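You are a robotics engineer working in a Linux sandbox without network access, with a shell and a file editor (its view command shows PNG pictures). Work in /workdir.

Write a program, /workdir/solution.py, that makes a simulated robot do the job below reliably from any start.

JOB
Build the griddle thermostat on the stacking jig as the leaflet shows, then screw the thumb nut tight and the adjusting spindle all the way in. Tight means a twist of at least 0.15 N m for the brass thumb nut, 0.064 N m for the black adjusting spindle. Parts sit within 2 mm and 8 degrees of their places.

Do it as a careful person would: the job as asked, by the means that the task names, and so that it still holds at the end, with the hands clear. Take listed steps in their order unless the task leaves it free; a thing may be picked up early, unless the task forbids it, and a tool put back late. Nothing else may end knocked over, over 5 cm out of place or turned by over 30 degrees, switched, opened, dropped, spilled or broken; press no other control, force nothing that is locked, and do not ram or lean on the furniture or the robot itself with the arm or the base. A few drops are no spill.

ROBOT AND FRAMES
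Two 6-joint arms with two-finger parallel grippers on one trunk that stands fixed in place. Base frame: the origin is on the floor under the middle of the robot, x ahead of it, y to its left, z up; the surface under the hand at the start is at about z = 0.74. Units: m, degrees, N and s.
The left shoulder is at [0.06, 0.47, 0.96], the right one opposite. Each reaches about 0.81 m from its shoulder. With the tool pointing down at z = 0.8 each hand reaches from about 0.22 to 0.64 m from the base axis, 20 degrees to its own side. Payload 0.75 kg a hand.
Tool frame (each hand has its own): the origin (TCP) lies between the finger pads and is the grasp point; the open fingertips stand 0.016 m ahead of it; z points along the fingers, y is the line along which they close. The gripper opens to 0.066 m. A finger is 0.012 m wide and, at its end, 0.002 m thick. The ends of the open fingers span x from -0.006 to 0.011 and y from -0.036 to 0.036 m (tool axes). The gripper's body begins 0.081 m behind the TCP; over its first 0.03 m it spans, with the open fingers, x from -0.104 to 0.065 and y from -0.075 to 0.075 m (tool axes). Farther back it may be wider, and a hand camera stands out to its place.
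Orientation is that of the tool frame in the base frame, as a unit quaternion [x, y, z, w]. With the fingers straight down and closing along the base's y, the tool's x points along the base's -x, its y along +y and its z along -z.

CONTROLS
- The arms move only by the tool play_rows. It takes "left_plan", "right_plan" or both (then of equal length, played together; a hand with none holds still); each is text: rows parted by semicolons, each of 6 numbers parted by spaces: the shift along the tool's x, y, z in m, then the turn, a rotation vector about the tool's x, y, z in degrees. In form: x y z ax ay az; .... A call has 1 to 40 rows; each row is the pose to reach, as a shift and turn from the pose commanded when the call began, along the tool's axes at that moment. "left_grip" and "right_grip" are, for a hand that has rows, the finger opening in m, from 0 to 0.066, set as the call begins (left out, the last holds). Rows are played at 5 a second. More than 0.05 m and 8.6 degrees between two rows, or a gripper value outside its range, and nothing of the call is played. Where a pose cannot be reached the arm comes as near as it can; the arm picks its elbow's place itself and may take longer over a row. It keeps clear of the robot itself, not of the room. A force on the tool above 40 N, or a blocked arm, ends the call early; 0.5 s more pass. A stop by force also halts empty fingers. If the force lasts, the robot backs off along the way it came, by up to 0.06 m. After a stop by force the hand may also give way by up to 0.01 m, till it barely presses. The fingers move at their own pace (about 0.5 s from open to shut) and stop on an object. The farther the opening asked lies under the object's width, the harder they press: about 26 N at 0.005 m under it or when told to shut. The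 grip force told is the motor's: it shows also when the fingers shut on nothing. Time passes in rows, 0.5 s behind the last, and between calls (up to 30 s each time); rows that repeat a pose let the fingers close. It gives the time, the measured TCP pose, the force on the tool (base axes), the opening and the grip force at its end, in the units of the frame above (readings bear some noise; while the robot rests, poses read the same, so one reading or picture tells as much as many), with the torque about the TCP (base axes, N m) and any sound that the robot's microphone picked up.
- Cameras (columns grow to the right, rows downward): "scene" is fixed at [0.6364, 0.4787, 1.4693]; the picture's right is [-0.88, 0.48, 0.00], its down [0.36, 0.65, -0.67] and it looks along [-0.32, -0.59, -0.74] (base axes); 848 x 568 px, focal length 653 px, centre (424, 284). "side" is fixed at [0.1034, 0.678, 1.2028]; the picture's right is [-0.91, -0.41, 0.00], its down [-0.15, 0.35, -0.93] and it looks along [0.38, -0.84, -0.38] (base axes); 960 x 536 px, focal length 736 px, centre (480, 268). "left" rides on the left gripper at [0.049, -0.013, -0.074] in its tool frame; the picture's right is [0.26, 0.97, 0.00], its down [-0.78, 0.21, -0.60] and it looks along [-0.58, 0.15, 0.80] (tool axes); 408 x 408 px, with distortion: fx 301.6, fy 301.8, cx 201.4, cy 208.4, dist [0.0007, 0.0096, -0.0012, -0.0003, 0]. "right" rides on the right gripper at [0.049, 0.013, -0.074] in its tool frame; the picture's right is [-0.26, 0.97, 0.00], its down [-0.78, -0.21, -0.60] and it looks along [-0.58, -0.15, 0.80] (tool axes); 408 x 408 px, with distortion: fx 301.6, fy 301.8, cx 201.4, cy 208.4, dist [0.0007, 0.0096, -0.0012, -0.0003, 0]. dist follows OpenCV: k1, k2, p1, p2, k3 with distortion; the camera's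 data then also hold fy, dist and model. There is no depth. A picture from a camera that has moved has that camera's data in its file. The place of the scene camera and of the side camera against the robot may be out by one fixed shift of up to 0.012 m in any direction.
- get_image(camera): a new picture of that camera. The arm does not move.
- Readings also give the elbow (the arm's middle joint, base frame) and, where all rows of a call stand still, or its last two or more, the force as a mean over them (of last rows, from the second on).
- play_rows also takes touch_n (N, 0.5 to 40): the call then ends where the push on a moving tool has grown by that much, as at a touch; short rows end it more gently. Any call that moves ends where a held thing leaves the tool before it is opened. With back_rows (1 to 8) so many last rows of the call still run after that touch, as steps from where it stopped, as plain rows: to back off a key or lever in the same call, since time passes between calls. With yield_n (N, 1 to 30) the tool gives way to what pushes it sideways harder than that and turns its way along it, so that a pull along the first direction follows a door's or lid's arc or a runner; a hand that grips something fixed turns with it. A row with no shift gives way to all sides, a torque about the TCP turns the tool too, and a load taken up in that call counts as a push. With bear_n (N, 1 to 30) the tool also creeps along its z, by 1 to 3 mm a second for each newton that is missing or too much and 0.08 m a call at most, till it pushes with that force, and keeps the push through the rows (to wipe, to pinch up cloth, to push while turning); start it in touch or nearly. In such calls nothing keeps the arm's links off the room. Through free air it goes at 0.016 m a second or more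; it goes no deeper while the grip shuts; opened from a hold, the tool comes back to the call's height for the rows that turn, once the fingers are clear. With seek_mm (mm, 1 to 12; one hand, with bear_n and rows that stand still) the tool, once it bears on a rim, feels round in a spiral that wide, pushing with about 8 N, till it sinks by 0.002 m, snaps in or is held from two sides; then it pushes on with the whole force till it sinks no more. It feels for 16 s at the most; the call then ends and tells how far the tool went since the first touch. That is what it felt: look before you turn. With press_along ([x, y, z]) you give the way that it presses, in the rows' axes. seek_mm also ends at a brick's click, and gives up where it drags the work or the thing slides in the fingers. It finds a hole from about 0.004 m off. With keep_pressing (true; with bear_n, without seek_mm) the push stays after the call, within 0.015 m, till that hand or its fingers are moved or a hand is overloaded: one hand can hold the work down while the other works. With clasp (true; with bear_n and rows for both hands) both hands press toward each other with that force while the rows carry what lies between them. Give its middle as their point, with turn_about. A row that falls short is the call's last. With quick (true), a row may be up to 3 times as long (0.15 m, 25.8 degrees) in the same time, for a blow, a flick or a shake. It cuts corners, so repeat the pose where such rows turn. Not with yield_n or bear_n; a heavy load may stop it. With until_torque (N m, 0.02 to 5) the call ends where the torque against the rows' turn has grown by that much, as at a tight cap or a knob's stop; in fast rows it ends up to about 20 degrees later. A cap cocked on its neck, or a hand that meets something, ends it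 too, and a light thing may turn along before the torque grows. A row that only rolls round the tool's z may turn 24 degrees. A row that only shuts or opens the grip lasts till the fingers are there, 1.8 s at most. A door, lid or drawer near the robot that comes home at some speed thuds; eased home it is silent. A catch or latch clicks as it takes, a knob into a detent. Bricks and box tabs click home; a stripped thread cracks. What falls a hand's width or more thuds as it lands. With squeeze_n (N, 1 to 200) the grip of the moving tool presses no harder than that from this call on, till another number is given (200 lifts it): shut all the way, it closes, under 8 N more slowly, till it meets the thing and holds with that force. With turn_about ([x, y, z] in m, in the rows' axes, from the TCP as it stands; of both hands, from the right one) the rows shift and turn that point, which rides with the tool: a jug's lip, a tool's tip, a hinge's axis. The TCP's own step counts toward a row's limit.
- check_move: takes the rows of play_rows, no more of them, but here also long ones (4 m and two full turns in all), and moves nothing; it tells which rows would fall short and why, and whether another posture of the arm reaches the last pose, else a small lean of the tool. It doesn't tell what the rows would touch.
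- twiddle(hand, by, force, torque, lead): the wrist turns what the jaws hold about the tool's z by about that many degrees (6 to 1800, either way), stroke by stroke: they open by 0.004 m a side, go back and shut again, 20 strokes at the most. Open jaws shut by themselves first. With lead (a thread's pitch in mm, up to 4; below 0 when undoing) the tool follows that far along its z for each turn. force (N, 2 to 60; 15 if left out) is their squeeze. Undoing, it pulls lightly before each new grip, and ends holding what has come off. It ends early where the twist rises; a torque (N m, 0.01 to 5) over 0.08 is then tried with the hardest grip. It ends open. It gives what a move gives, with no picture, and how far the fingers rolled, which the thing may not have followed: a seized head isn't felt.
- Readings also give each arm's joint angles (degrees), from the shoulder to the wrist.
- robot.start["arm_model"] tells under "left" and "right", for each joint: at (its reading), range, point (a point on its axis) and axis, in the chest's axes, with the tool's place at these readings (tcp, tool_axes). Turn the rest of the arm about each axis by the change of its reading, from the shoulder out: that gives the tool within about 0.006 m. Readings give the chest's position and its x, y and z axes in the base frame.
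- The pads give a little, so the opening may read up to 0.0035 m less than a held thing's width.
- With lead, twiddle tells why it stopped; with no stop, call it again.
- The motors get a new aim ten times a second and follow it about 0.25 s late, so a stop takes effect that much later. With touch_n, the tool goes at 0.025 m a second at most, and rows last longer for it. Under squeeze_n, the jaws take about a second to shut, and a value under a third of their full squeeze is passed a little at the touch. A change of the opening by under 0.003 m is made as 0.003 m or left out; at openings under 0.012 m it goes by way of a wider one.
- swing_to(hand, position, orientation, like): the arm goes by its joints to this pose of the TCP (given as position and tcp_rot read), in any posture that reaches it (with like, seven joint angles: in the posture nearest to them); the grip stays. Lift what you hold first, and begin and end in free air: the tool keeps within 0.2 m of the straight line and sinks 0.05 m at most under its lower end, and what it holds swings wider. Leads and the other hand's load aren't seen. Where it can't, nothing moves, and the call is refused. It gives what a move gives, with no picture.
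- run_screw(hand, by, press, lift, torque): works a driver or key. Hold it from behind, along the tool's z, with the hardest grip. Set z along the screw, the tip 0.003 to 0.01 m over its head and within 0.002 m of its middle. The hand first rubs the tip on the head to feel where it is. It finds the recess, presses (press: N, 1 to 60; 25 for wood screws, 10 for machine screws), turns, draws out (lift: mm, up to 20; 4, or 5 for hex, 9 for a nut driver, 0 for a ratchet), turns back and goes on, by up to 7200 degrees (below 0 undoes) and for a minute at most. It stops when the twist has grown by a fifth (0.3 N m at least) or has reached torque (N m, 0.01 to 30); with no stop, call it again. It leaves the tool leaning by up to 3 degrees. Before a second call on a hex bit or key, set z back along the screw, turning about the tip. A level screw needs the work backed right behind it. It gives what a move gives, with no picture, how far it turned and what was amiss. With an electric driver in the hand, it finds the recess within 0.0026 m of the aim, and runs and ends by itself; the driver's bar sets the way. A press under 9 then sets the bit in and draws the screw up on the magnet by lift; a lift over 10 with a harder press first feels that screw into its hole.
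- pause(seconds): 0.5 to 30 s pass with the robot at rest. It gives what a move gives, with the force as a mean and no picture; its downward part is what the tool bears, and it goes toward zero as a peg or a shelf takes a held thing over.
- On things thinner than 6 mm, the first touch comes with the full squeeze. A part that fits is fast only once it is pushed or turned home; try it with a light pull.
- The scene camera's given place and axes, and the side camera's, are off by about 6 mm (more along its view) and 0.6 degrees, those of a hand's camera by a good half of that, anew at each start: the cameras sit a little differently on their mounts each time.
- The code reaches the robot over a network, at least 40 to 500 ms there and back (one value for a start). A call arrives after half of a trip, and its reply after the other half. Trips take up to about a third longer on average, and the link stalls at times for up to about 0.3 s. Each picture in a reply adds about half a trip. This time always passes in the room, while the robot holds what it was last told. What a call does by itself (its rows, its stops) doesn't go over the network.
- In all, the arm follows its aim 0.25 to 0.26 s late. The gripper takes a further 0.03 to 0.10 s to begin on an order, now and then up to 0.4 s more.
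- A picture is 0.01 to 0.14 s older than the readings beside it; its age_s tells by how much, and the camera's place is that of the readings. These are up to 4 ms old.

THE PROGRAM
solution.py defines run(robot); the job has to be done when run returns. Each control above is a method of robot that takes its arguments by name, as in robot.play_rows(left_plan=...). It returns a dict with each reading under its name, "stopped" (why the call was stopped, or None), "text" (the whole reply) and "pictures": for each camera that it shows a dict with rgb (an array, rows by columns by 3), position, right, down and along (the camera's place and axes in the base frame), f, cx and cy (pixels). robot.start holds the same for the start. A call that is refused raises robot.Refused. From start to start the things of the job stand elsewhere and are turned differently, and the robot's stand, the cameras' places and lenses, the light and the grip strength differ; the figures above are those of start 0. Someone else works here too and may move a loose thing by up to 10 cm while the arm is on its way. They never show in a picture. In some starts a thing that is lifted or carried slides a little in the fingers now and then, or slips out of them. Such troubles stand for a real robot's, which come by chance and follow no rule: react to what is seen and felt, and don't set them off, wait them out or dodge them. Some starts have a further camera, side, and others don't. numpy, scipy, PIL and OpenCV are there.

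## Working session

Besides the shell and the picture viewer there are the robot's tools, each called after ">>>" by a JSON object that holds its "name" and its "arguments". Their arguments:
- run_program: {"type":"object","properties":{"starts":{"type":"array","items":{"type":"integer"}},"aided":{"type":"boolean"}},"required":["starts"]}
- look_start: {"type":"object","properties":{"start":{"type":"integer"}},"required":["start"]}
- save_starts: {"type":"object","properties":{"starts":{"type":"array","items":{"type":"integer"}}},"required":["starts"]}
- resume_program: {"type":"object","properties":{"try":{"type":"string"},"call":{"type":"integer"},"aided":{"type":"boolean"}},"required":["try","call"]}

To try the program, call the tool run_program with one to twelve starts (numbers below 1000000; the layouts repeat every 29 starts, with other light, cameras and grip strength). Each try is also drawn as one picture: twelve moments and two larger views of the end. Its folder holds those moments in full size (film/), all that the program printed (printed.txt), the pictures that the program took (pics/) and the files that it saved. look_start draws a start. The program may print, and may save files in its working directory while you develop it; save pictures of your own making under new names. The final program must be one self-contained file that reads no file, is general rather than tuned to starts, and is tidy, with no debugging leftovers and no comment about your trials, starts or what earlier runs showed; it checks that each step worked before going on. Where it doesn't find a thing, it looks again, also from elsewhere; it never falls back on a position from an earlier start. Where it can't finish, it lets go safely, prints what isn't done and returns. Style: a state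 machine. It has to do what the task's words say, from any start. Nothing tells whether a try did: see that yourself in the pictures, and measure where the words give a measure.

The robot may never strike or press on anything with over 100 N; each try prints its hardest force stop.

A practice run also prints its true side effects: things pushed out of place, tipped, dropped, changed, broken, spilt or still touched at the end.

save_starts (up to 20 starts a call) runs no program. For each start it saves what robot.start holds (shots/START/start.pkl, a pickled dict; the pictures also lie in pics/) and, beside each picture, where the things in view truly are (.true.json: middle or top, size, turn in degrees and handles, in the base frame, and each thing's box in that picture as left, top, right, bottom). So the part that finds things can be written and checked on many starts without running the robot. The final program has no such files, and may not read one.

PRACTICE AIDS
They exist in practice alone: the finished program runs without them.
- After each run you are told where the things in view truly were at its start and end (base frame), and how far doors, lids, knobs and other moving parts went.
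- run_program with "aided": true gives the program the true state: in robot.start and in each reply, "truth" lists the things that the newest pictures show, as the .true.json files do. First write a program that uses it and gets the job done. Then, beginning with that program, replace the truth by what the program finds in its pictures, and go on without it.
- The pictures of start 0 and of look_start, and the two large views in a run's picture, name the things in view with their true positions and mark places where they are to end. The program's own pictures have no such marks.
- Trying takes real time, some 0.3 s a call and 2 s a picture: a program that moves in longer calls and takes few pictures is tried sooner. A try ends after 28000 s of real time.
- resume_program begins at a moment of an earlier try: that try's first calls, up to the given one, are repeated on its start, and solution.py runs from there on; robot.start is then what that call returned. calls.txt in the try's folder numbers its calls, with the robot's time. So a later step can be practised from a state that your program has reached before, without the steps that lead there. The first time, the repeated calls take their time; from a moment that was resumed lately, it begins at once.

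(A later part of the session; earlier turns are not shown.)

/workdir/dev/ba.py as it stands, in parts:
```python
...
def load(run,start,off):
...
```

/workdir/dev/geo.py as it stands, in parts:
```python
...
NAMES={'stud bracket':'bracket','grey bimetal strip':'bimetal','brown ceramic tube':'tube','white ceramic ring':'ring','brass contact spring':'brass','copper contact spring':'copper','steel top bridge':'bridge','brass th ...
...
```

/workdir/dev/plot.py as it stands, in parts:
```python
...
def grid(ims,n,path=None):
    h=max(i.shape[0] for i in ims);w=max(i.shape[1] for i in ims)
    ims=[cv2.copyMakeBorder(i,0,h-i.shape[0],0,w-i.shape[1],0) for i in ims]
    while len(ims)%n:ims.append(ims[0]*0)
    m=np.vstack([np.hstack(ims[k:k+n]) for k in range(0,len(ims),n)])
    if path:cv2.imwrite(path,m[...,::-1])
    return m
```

View /workdir/start0/pics/000_scene.png

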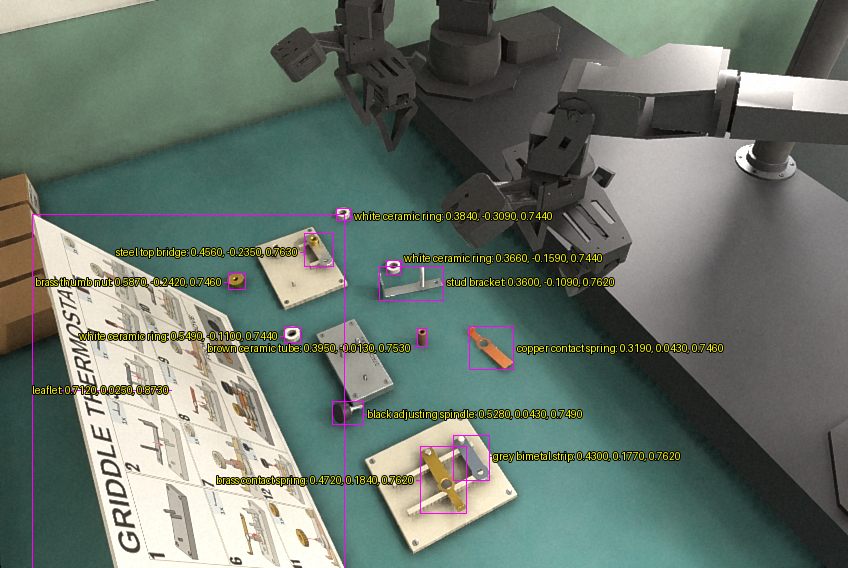

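```bash
cd /workdir && cat dev/plot.py dev/ba.py dev/fing2.py; ls v runs shots/0 shots/0/pics; python -c "
import json
print(json.dumps(json.load(open('shots/0/pics/'+[f for f in __import__('os').listdir('shots/0/pics') if 'scene' in f and 'true' in f][0])),indent=0)[:2500].replace('\n',' '))"
```

```text
import numpy as np, cv2
COL=[(200,0,0),(0,150,0),(0,0,220),(200,120,0),(160,0,160),(0,150,150),(0,0,0)]
def plot(series,title='',w=500,h=300,line=True):
    im=np.full((h,w,3),255,np.uint8)
    X=np.concatenate([np.asarray(s[0],float) for s in series]);Y=np.concatenate([np.asarray(s[1],float) for s in series])
    x0,x1,y0,y1=X.min(),X.max()+1e-9,Y.min(),Y.max()+1e-9
    f=lambda x,y:(int(50+(x-x0)/(x1-x0)*(w-60)),int(h-20-(y-y0)/(y1-y0)*(h-40)))
    for v in np.linspace(y0,y1,5):cv2.line(im,f(x0,v),f(x1,v),(225,225,225));cv2.putText(im,'%.3g'%v,(0,f(x0,v)[1]+4),0,0.38,(0,0,0))
    for v in np.linspace(x0,x1,5):cv2.putText(im,'%.3g'%v,(f(v,y0)[0]-15,h-4),0,0.38,(0,0,0))
    for k,(x,y) in enumerate(series):
        P=[f(a,b) for a,b in zip(x,y)]
        for p in P:cv2.circle(im,p,2,COL[k%7],-1)
        if line:cv2.polylines(im,[np.array(P)],False,COL[k%7],1,cv2.LINE_AA)
    cv2.putText(im,title,(55,12),0,0.45,(0,0,0));return im
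def grid(ims,n,path=None):
    h=max(i.shape[0] for i in ims);w=max(i.shape[1] for i in ims)
    ims=[cv2.copyMakeBorder(i,0,h-i.shape[0],0,w-i.shape[1],0) for i in ims]
    while len(ims)%n:ims.append(ims[0]*0)
    m=np.vstack([np.hstack(ims[k:k+n]) for k in range(0,len(ims),n)])
    if path:cv2.imwrite(path,m[...,::-1])
    return m
from geo import *
import kin
from scipy.optimize import least_squares
Rm=rot_z(-np.pi/2)
OWN={'jig':'j pin g sx sy sd','bracket':'b pinx','bimetal':'m','brass':'sx1 sw st sD sh sx0 stw sth scx scd sch','copper':'c sw st sD sh stw scx scd','bridge':'tx1 tw tt tD th tb','tube':'u','ring':'rD rd rh','nut':'n','spindle':'k','rack':'rk rl rsx sd','tray':'tr tp ts rkh rlw rlh rsx sd'}
class Obj:
    def __init__(s,n,T,sig,T0=None):s.n=n;s.T=T;s.T0=T.copy();s.sig=np.array(sig,float)
def load(run,start,off):
    L=pickle.load(open(f'/workdir/runs/{run}/log.pkl','rb'))
    S={k:f() for k,f in shapes(PAR).items()}
    O=[]
    for t in truth(start):
        n=NAMES[t['name']];T=place(S[n],t);sig=[.3*MM,.3*MM,.3*MM,.1*DEG,.1*DEG,.5*DEG]
        if n=='spindle':continue
        if n=='copper':
            T[:3,:3]=T[:3,:3]@rot_y(-3*DEG);T[:3,3]=np.array(t['centre'])-T[:3,:3]@S[n].centre;sig=[.5*MM,.5*MM,1*MM,1*DEG,1*DEG,.5*DEG]
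        elif t['tilt']>0:sig=[1*MM]*3+[2*DEG]*3
        else:
            T[2,3]=t['foot_top_z'][0];sig[2]=0.02*MM if T[2,3]<0.7405 else 0.5*MM
        if n in('ring','tube','nut'):sig[5]=0.01*DEG
        O.append(Obj(n,T,sig))
    fs=[5*MM,5*MM,0.02*MM,0.02*DEG,0.02*DEG,0.1*DEG]
    O+=[Obj('jig',pose(np.array((0.487,-0.004,0.754))+off,Rm),[5*MM,5*MM,1*MM]+fs[3:]),Obj('rack',pose(np.array((0.471,0.175,0.74))+off,Rm),fs),Obj('tray',pose(np.array((0.488,-0.226,0.74))+off,Rm),fs)]
    M={h:finger_mask([l['pic']['rgb'] for l in L if l['h']==h]) for h in('left','right')}
    V=[]
    for l in L:
        v=View(l['pic']);v.free=M[l['h']];v.T0=v.T.copy();v.Tr=v.T.copy();v.l=l;v.sig=np.array([6*MM]*3+[2*DEG]*3);V.append(v)
    return V,O
def traces(v,O,S,every=1):
    vis=[o for o in O if v.shows(v.project(apply(o.T,S[o.n].P[::5]))).any() and norm(o.T[:3,3]-v.T[:3,3])<0.4]
    out=[]
    for o in vis:
        t=Trace(v,S[o.n],o.T,[(S[p.n],p.T) for p in vis if p is not o],every);t.o=o
        if len(t.uv)>5:out.append(t)
    return out
def fitcam(v,O,S,spreads,reach=0):
    ts=traces(v,O,S,2)
    if not ts:return 0
    if reach:
        d,sc=best_shift(ts,reach)
        v.T=nudged(v.T,np.r_[0,0,0,v.T[:3,:3]@np.array([d[1],-d[0],0])/v.f]);ts=traces(v,O,S,2)
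        if not ts:return 0
    for sp in spreads:
        H=np.diag(1/v.sig**2);g=H@gap(v.T0,v.T)
        for t in ts:
            t.place(t.o.T);r,w=t.measure(sp);J=-t.jacobian(v.T[:3,3]);w=w/(sp*sp)*0.3
            H=H+J.T@(J*w[:,None]);g=g+J.T@(w*r)
        v.T=nudged(v.T,np.linalg.solve(H,g))
    v.H=H
    return np.concatenate([t.match for t in ts]).mean()
def joint(sets,par,spread,keys,psig):
    B=shapes(par);S={k:f() for k,f in B.items()};dS={}
    for i,k in enumerate(keys):
        for n,pre in OWN.items():
            if any(k.startswith(p) for p in pre.split()):
                for eps in(1e-3,-1e-3):
                    s=shapes({**par,k:par[k]+eps})[n]()
                    if len(s.P)==len(S[n].P) and len(s.flanks and s.flanks[1])==len(S[n].flanks and S[n].flanks[1]) and np.abs(s.P-S[n].P).max()<2e-5:dS.setdefault(n,[]).append((i,s,eps));break
    N=len(keys)+1+sum(6*(len(V)+len(O)) for V,O in sets);H=np.zeros((N,N));g=np.zeros(N);at=len(keys)+1
    for i,k in enumerate(keys):ps=0.05 if k in('rh','uh','nh','rkh','jh','rlh') else psig;H[i,i]=1/ps**2;g[i]=(PAR[k]-par[k])/ps**2
    H[at-1,at-1]=1;g[at-1]=-par.get('bias',0)
    for V,O in sets:
        for x in V+O:
            x.i=np.arange(at,at+6);at+=6;H[x.i,x.i]+=1/x.sig**2;g[x.i]+=gap(x.T0,x.T)/x.sig**2
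    ms=[]
    for V,O in sets:
        for v in V:
            if getattr(v,'bad',0):continue
            for t in traces(v,O,S):
                r,w=t.measure(spread);w=w/spread**2*0.1;o=t.o;ms.append(t.match)
                sl=t.slopes()@o.T[:3,:3];eye=apply(inv(o.T),v.T[:3,3]);cols=[];ii=[]
                for i,s,eps in dS.get(o.n,[]):
                    cols.append(((s.outline(eye,UP)[0][t.index]-t.own)*sl).sum(1)/eps);ii.append(i)
                b=np.sign((t.own_out*sl).sum(1));r=r-b*par.get('bias',0)
                J=np.c_[-t.jacobian(v.T[:3,3]),t.jacobian(o.T[:3,3]),np.array(cols).reshape(-1,len(r)).T,b];ii=np.r_[v.i,o.i,ii,len(keys)].astype(int)
                H[np.ix_(ii,ii)]+=J.T@(J*w[:,None]);g[ii]+=J.T@(w*r)
    d=np.linalg.solve(H,g)
    for i,k in enumerate(keys):par[k]+=d[i]
    par['bias']=par.get('bias',0)+d[len(keys)]
    for V,O in sets:
        for x in V+O:x.T=nudged(x.T,d[x.i])
        for v in V:v.H=H[np.ix_(v.i,v.i)]
    return np.concatenate(ms).mean(),np.sqrt(np.diag(np.linalg.inv(H)))[:len(keys)]
def kinfit(V,verbose=True):
    for h in('left','right'):
        W=[v for v in V if v.l['h']==h]
        if not W:continue
        def pred(x,v):
            p,R=kin.fk(h,v.l['q']+x[:6]);p0,R0=kin.fk(h,v.l['q'])
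            return pose(p,R)@inv(pose(p0,R0))@v.Tr@pose(x[6:9],rot_exp(x[9:12]))
        G=[v for v in W if v.sc>0.4]
        def res(x):
            return np.concatenate([np.linalg.cholesky(np.linalg.inv(np.linalg.inv(v.H)+np.diag(np.array([2*MM]*3+[0.6*DEG]*3)**2))).T@gap(pred(x,v),v.T) for v in G]+[x/np.array([2*DEG]*6+[4*MM]*3+[.4*DEG]*3)])
        x=least_squares(res,np.zeros(12),loss='soft_l1',x_scale=0.01).x
        if verbose:print(h,len(G),x[:6]/DEG,x[6:9]/MM,x[9:]/DEG)
        for v in W:v.T0=pred(x,v);v.sig=np.array([3*MM]*3+[1*DEG]*3)
if __name__=='__main__':
    sets=[load('008_start0',0,np.zeros(3)),load('008_start6',6,np.array([0,-0.05,0]))]
    par=dict(PAR);S={k:f() for k,f in shapes(par).items()}
    for V,O in sets:
        for it in range(2):
            for v in V:
                v.T=v.T0.copy();v.sc=fitcam(v,O,S,[6,6,4,4,3,3,2,2],45 if it==0 else 15);v._ways=None
            print(np.array([v.sc for v in V]));kinfit(V)
    for sp in(5,4,3,3,2,2):
        print(sp,joint(sets,par,sp,[k for k in PAR if k[:2] in('jx','jw','rk','rl','tr','tp','ts','gx','gy')],2)[0])
    for V,O in sets:
        for v in V:v.forget()
    pickle.dump((sets,par),open('ba1.pkl','wb'))
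    print({k:round(float(v),1) for k,v in par.items() if v!=PAR.get(k)})
from kf import *
X,MOUNT=pickle.load(open('fing0.pkl','rb'))
F0=dict(xa=-3.5,xb=7.5,t0=0.7,y0=0,zt=16,xc=-24,xd=28,y1=1,y2=20)
FP={k+s:float(v) for k,v in F0.items() for s in'nm'}
def fingers(p,op):
    out=[]
    for s,c in((-1,'n'),(1,'m')):
        g=lambda k:p[k+c]
        out.append(Shape([Block((g('xc'),g('xd')),sorted((s*(op*500+g('y1')),s*(op*500+g('y2')))),(-40,g('zt')),0,top=((g('xa'),g('xb')),sorted((s*(op*500+g('y0')),s*(op*500+g('y0')+g('t0'))))))],step=1.0))
    return out
def tool(h,x,q,Tread):
    B=pose(kin.sh(h))@pose(x[12:15],rot_exp(x[15:18]))@pose(-kin.sh(h))
    return B@frames(h,q+x[:6])[2]@inv(frames(h,q)[2])@Tread
keys=list(FP);K=len(keys);ids=list(X);x={k:X[k][0].copy() for k in ids}
logs=[(si,l,View(l['pic'])) for si in(0,1) for l in pickle.load(open('/workdir/runs/009_start%d/log.pkl'%(si*6),'rb'))]
for si,l,v in logs:v.Tr=v.T.copy();v.rgb=(255*(v.rgb/255.)**0.6).astype(np.uint8);v.n=np.zeros(6)
def rel(si,l,v,xs,other):
    h=l['h'];a=xs[si,h];M=MOUNT[h]@pose(a[6:9],rot_exp(a[9:12]))
    if not other:return inv(M)
    o='left' if h=='right' else 'right'
    return nudged(inv(tool(h,a,l['q'],v.Tr@inv(MOUNT[h]))@M)@tool(o,xs[si,o],l['oq'],pose(l['op'],l['oR'])),v.n)
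for sp in(5,4,3,2,2,1.5,1,1,0.8,0.8):
    N=K+18*4+6*len(logs);H=np.zeros((N,N));g=np.zeros(N);ms=[]
    for i,k in enumerate(keys):H[i,i]=1/4;g[i]=(F0[k[:-1]]-FP[k])/4
    for j,k in enumerate(ids):
        ii=np.arange(18)+K+18*j;H[np.ix_(ii,ii)]+=X[k][1];g[ii]+=X[k][1]@(X[k][0]-x[k])
    for n,(si,l,v) in enumerate(logs):
        v.T=np.eye(4);h=l['h'];o='left' if h=='right' else 'right';own=fingers(FP,l['o'][h+'_opening']);v.items=[(f,rel(si,l,v,x,0)) for f in own]
        vi=np.arange(6)+K+72+6*n;sg=np.array([.7*MM]*3+[.15*DEG]*3);H[vi,vi]+=1/sg**2;g[vi]-=v.n/sg**2
        other=l['tag']=='other';op=l['o'][(o if other else h)+'_opening'];Fs=fingers(FP,op);T=rel(si,l,v,x,other)
        if other:v.items+=[(f,T) for f in Fs]
        D=np.zeros((6,72))
        for j,k in enumerate(ids):
            if k[0]==si:
                for m in range(18):
                    y={**x,k:x[k]+np.eye(18)[m]*1e-5};D[:,18*j+m]=gap(rel(si,l,v,y,other),T)/1e-5
        for fi,f in enumerate(Fs):
            t=Trace(v,f,T,[it for it in v.items if it[0] is not f and not(not other and it[0] is own[fi])])
            if len(t.uv)<3:continue
            r,w=t.measure(sp);ok=(t.own[:,2]>(-0.035 if other else -0.022))&(norm(t.own_out)>0);w=(w/t.weight)*ok/sp**2*0.1;ms.append(t.match[ok])
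            cols=np.zeros((len(r),K));sl=t.slopes()@T[:3,:3]
            for i,k in enumerate(keys):
                if k[-1]=='nm'[fi]:
                    f2=fingers({**FP,k:FP[k]+1e-4},op)[fi]
                    if len(f2.P)==len(f.P):cols[:,i]=((f2.P[t.index]-t.own)*sl).sum(1)/1e-4
            Jo=t.jacobian(T[:3,3]);J=np.c_[cols,Jo@D,Jo*other];ii=np.r_[np.arange(K+72),vi]
            H[np.ix_(ii,ii)]+=J.T@(J*w[:,None]);g[ii]+=J.T@(w*r)
    d=np.linalg.solve(H,g)
    for i,k in enumerate(keys):FP[k]+=d[i]
    for j,k in enumerate(ids):x[k]+=d[K+18*j:K+18*j+18]
    for n,(si,l,v) in enumerate(logs):v.n+=d[K+72+6*n:][:6]
    print(sp,np.concatenate(ms).mean(),flush=True)
sd=np.sqrt(np.diag(np.linalg.inv(H)))
print('  '.join('%s=%.2f(%.2f)'%(k,FP[k],s) for k,s in zip(keys,sd)))
for k in ids:
    a=x[k];print(k,a[:6]/DEG,a[6:9]/MM,a[9:12]/DEG,a[12:15]/MM,a[15:]/DEG)
grid([draw(logs[i][2],logs[i][2].items,1.1) for i in(0,3,6,7,10,13,14,16,17,21,23,24)],4,'../v/a.png')
print({h:(MOUNT[h][:3,3],rot_log(MOUNT[h][:3,:3])/DEG) for h in MOUNT})
runs:
003_start0
004_start0
005_start0
005_start1
006_start2
007_start3
008_start0
008_start6
009_start0
009_start6
010_start0
011_start0
011_start1
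011_start2

shots/0:
pics
start.pkl

shots/0/pics:
000_left.json
000_left.png
000_left.true.json
000_right.json
000_right.png
000_right.true.json
000_scene.json
000_scene.png
000_scene.true.json
000_side.json
000_side.png
000_side.true.json

v:
a.png
b.png
m0.png
m1.png
m2.png
m3.png
m4.png
s_bimetal.png
s_bracket.png
s_brass.png
s_bridge.png
s_copper.png
s_jig.png
s_nut.png
s_ring.png
s_spindle.png
s_tube.png
{ "time_s": 0.0, "things": [ { "name": "stud bracket", "centre": [ 0.36, -0.109, 0.762 ], "size": [ 0.092, 0.024, 0.044 ], "yaw": -14.0, "tilt": 0, "foot_top_z": [ 0.74, 0.784 ], "box": [ 379, 266, 443, 300 ] }, { "name": "grey bimetal strip", "centre": [ 0.43, 0.177, 0.762 ], "size": [ 0.06, 0.019, 0.009 ], "yaw": -90.0, "tilt": 0, "foot_top_z": [ 0.757, 0.766 ], "box": [ 453, 435, 489, 480 ] }, { "name": "brown ceramic tube", "centre": [ 0.395, -0.013, 0.753 ], "size": [ 0.012, 0.011, 0.026 ], "yaw": -175.0, "tilt": 0, "foot_top_z": [ 0.74, 0.766 ], "box": [ 417, 328, 426, 346 ] }, { "name": "white ceramic ring", "centre": [ 0.549, -0.11, 0.744 ], "size": [ 0.022, 0.021, 0.008 ], "yaw": 30.0, "tilt": 0, "foot_top_z": [ 0.74, 0.748 ], "box": [ 284, 327, 300, 342 ] }, { "name": "brass contact spring", "centre": [ 0.472, 0.184, 0.762 ], "size": [ 0.085, 0.019, 0.011 ], "yaw": -90.0, "tilt": 0, "foot_top_z": [ 0.757, 0.768 ], "box": [ 420, 446, 466, 513 ] }, { "name": "white ceramic ring", "centre": [ 0.366, -0.159, 0.744 ], "size": [ 0.022, 0.021, 0.008 ], "yaw": 169.0, "tilt": 0, "foot_top_z": [ 0.74, 0.748 ], "box": [ 386, 260, 400, 274 ] }, { "name": "copper contact spring", "centre": [ 0.319, 0.043, 0.746 ], "size": [ 0.076, 0.019, 0.015 ], "yaw": 100.0, "tilt": 3, "foot_top_z": [ 0.736, 0.755 ], "box": [ 469, 326, 513, 369 ] }, { "name": "white ceramic ring", "centre":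 [ 0.384, -0.309, 0.744 ], "size": [ 0.022, 0.021, 0.008 ], "yaw": -8.0, "tilt": 0, "foot_top_z": [ 0.74, 0.748 ], "box": [ 336, 208, 350, 220 ] }, { "name": "steel top bridge", "centre": [ 0.456, -0.235, 0.763 ], "size": [ 0.076, 0.019, 0.012 ], "yaw": -88.0, "tilt": 0, "foot_top_z": [ 0.757, 0.769 ], "box": [ 304, 233, 333, 266 ] }, { "name": "brass thumb nut", "centre": [ 0.587, -0.242, 0.746 ], "size": [ 0.024, 0.023, 0.013 ], "yaw": -34.0, "tilt": 0, "foot_top_z": [ 0.74, 0.753 ], "box": [ 228, 273, 245, 289 ] }, { "name": "black adjusting spindle", "centre": [ 0.528, 0.043, 0.749 ], "size": [ 0.026, 0.025, 0.036 ], "yaw": 97.0, "tilt": 67, "foot_top_z": [ 0.73, 0.767 ], "box": [ 332, 401, 363, 424 ] }, { "name": "leaflet", "centre": [ 0.712, 0.025, 0.873 ], "size": [ 0.42, 0.193, 0.265 ], "yaw": -89.0, "tilt": 0, "foot_top_z": [ 0.74, 1.005 ], "box": [ 32, 214, 344, 568 ] } ] }
```

```bash
cd /workdir/dev && cat > t5.py <<'E'
from geo import *
for s in range(29):
    st=pickle.load(open(f'../shots/{s}/start.pkl','rb'))
    th=[t for f in glob.glob(f'/workdir/shots/{s}/pics/*scene.true.json') for t in json.load(open(f))['things']]
    print(s,st['chest position'],[(t['name'][:8],t['centre'],t['size'],t['yaw']) for t in th if t['name'] not in NAMES],list(st['pictures']))
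L=pickle.load(open('/workdir/runs/009_start0/log.pkl','rb'))
print([(l['tag'],l['h'],l['o'][l['h']+'_opening']) for l in L])
grid([(255*(l['pic']['rgb']/255.)**0.6).astype(np.uint8) for l in L][:12],4,'../v/a.png')
E
python t5.py
```

```text
0 [-0.0001, -0.0003, 0.9601] [('leaflet', [0.712, 0.025, 0.873], [0.42, 0.193, 0.265], -89.0)] ['scene', 'right', 'left', 'side']
1 [-0.0001, -0.0, 0.9601] [] ['scene', 'right', 'left', 'side']
2 [-0.0001, -0.0001, 0.96] [('leaflet', [0.736, 0.082, 0.873], [0.42, 0.193, 0.265], -97.0)] ['scene', 'right', 'left', 'side']
3 [-0.0001, 0.0001, 0.9601] [] ['scene', 'right', 'left', 'side']
4 [0.0, -0.0001, 0.9601] [('leaflet', [0.753, -0.029, 0.873], [0.42, 0.193, 0.265], -90.0)] ['scene', 'right', 'left', 'side']
5 [-0.0, -0.0001, 0.9599] [] ['scene', 'right', 'left', 'side']
6 [0.0, 0.0, 0.9601] [] ['scene', 'right', 'left', 'side']
7 [0.0, -0.0002, 0.96] [('leaflet', [0.697, -0.063, 0.873], [0.42, 0.193, 0.265], -89.0)] ['scene', 'right', 'left', 'side']
8 [-0.0, -0.0, 0.9599] [('leaflet', [0.695, 0.007, 0.873], [0.42, 0.193, 0.265], -93.0)] ['scene', 'right', 'left', 'side']
9 [-0.0, -0.0, 0.96] [('leaflet', [0.758, -0.018, 0.873], [0.42, 0.193, 0.265], -90.0)] ['scene', 'right', 'left', 'side']
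10 [0.0, -0.0, 0.9599] [('leaflet', [0.761, -0.079, 0.873], [0.42, 0.193, 0.265], -94.0)] ['scene', 'right', 'left', 'side']
11 [-0.0002, 0.0, 0.96] [] ['scene', 'right', 'left', 'side']
12 [-0.0, -0.0001, 0.96] [] ['scene', 'right', 'left', 'side']
13 [0.0001, -0.0001, 0.96] [] ['scene', 'right', 'left', 'side']
14 [0.0001, -0.0001, 0.96] [('leaflet', [0.732, -0.028, 0.873], [0.42, 0.193, 0.265], -87.0)] ['scene', 'right', 'left', 'side']
15 [-0.0, 0.0, 0.96] [('leaflet', [0.719, -0.086, 0.873], [0.42, 0.193, 0.265], -84.0)] ['scene', 'right', 'left', 'side']
16 [-0.0001, -0.0002, 0.9602] [] ['scene', 'right', 'left', 'side']
17 [0.0001, 0.0001, 0.9601] [] ['scene', 'right', 'left', 'side']
18 [0.0001, 0.0001, 0.96] [] ['scene', 'right', 'left', 'side']
19 [-0.0001, -0.0001, 0.96] [('leaflet', [0.685, -0.116, 0.873], [0.42, 0.193, 0.265], -88.0)] ['scene', 'right', 'left', 'side']
20 [-0.0001, -0.0, 0.9599] [('leaflet', [0.718, -0.138, 0.873], [0.42, 0.193, 0.265], -95.0)] ['scene', 'right', 'left', 'side']
21 [0.0001, 0.0001, 0.96] [] ['scene', 'right', 'left', 'side']
22 [0.0001, -0.0001, 0.96] [] ['scene', 'right', 'left', 'side']
23 [0.0002, -0.0001, 0.96] [] ['scene', 'right', 'left', 'side']
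24 [0.0001, 0.0001, 0.96] [] ['scene', 'right', 'left', 'side']
25 [0.0001, 0.0, 0.96] [] ['scene', 'right', 'left', 'side']
26 [0.0, 0.0, 0.96] [] ['scene', 'right', 'left', 'side']
27 [-0.0, 0.0, 0.96] [('leaflet', [0.763, -0.032, 0.873], [0.42, 0.193, 0.265], -88.0)] ['scene', 'right', 'left', 'side']
28 [0.0002, -0.0, 0.96] [('leaflet', [0.692, -0.076, 0.873], [0.42, 0.193, 0.265], -87.0)] ['scene', 'right', 'left', 'side']
[('own', 'left', 0.066), ('own', 'left', 0.0499), ('own', 'left', 0.036), ('own', 'left', 0.0259), ('own', 'left', 0.018), ('own', 'left', 0.0101), ('own', 'left', 0.0), ('own', 'right', 0.066), ('own', 'right', 0.0499), ('own', 'right', 0.036), ('own', 'right', 0.0259), ('own', 'right', 0.018), ('own', 'right', 0.0101), ('own', 'right', 0.0), ('other', 'left', 0.0658), ('other', 'left', 0.0658), ('other', 'left', 0.0658), ('other', 'left', 0.0658), ('other', 'left', 0.0658), ('other', 'left', 0.0658), ('other', 'left', 0.0658), ('other', 'right', 0.066), ('other', 'right', 0.066), ('other', 'right', 0.0658), ('other', 'right', 0.066), ('other', 'right', 0.0655), ('other', 'right', 0.066), ('other', 'right', 0.0658)]
```

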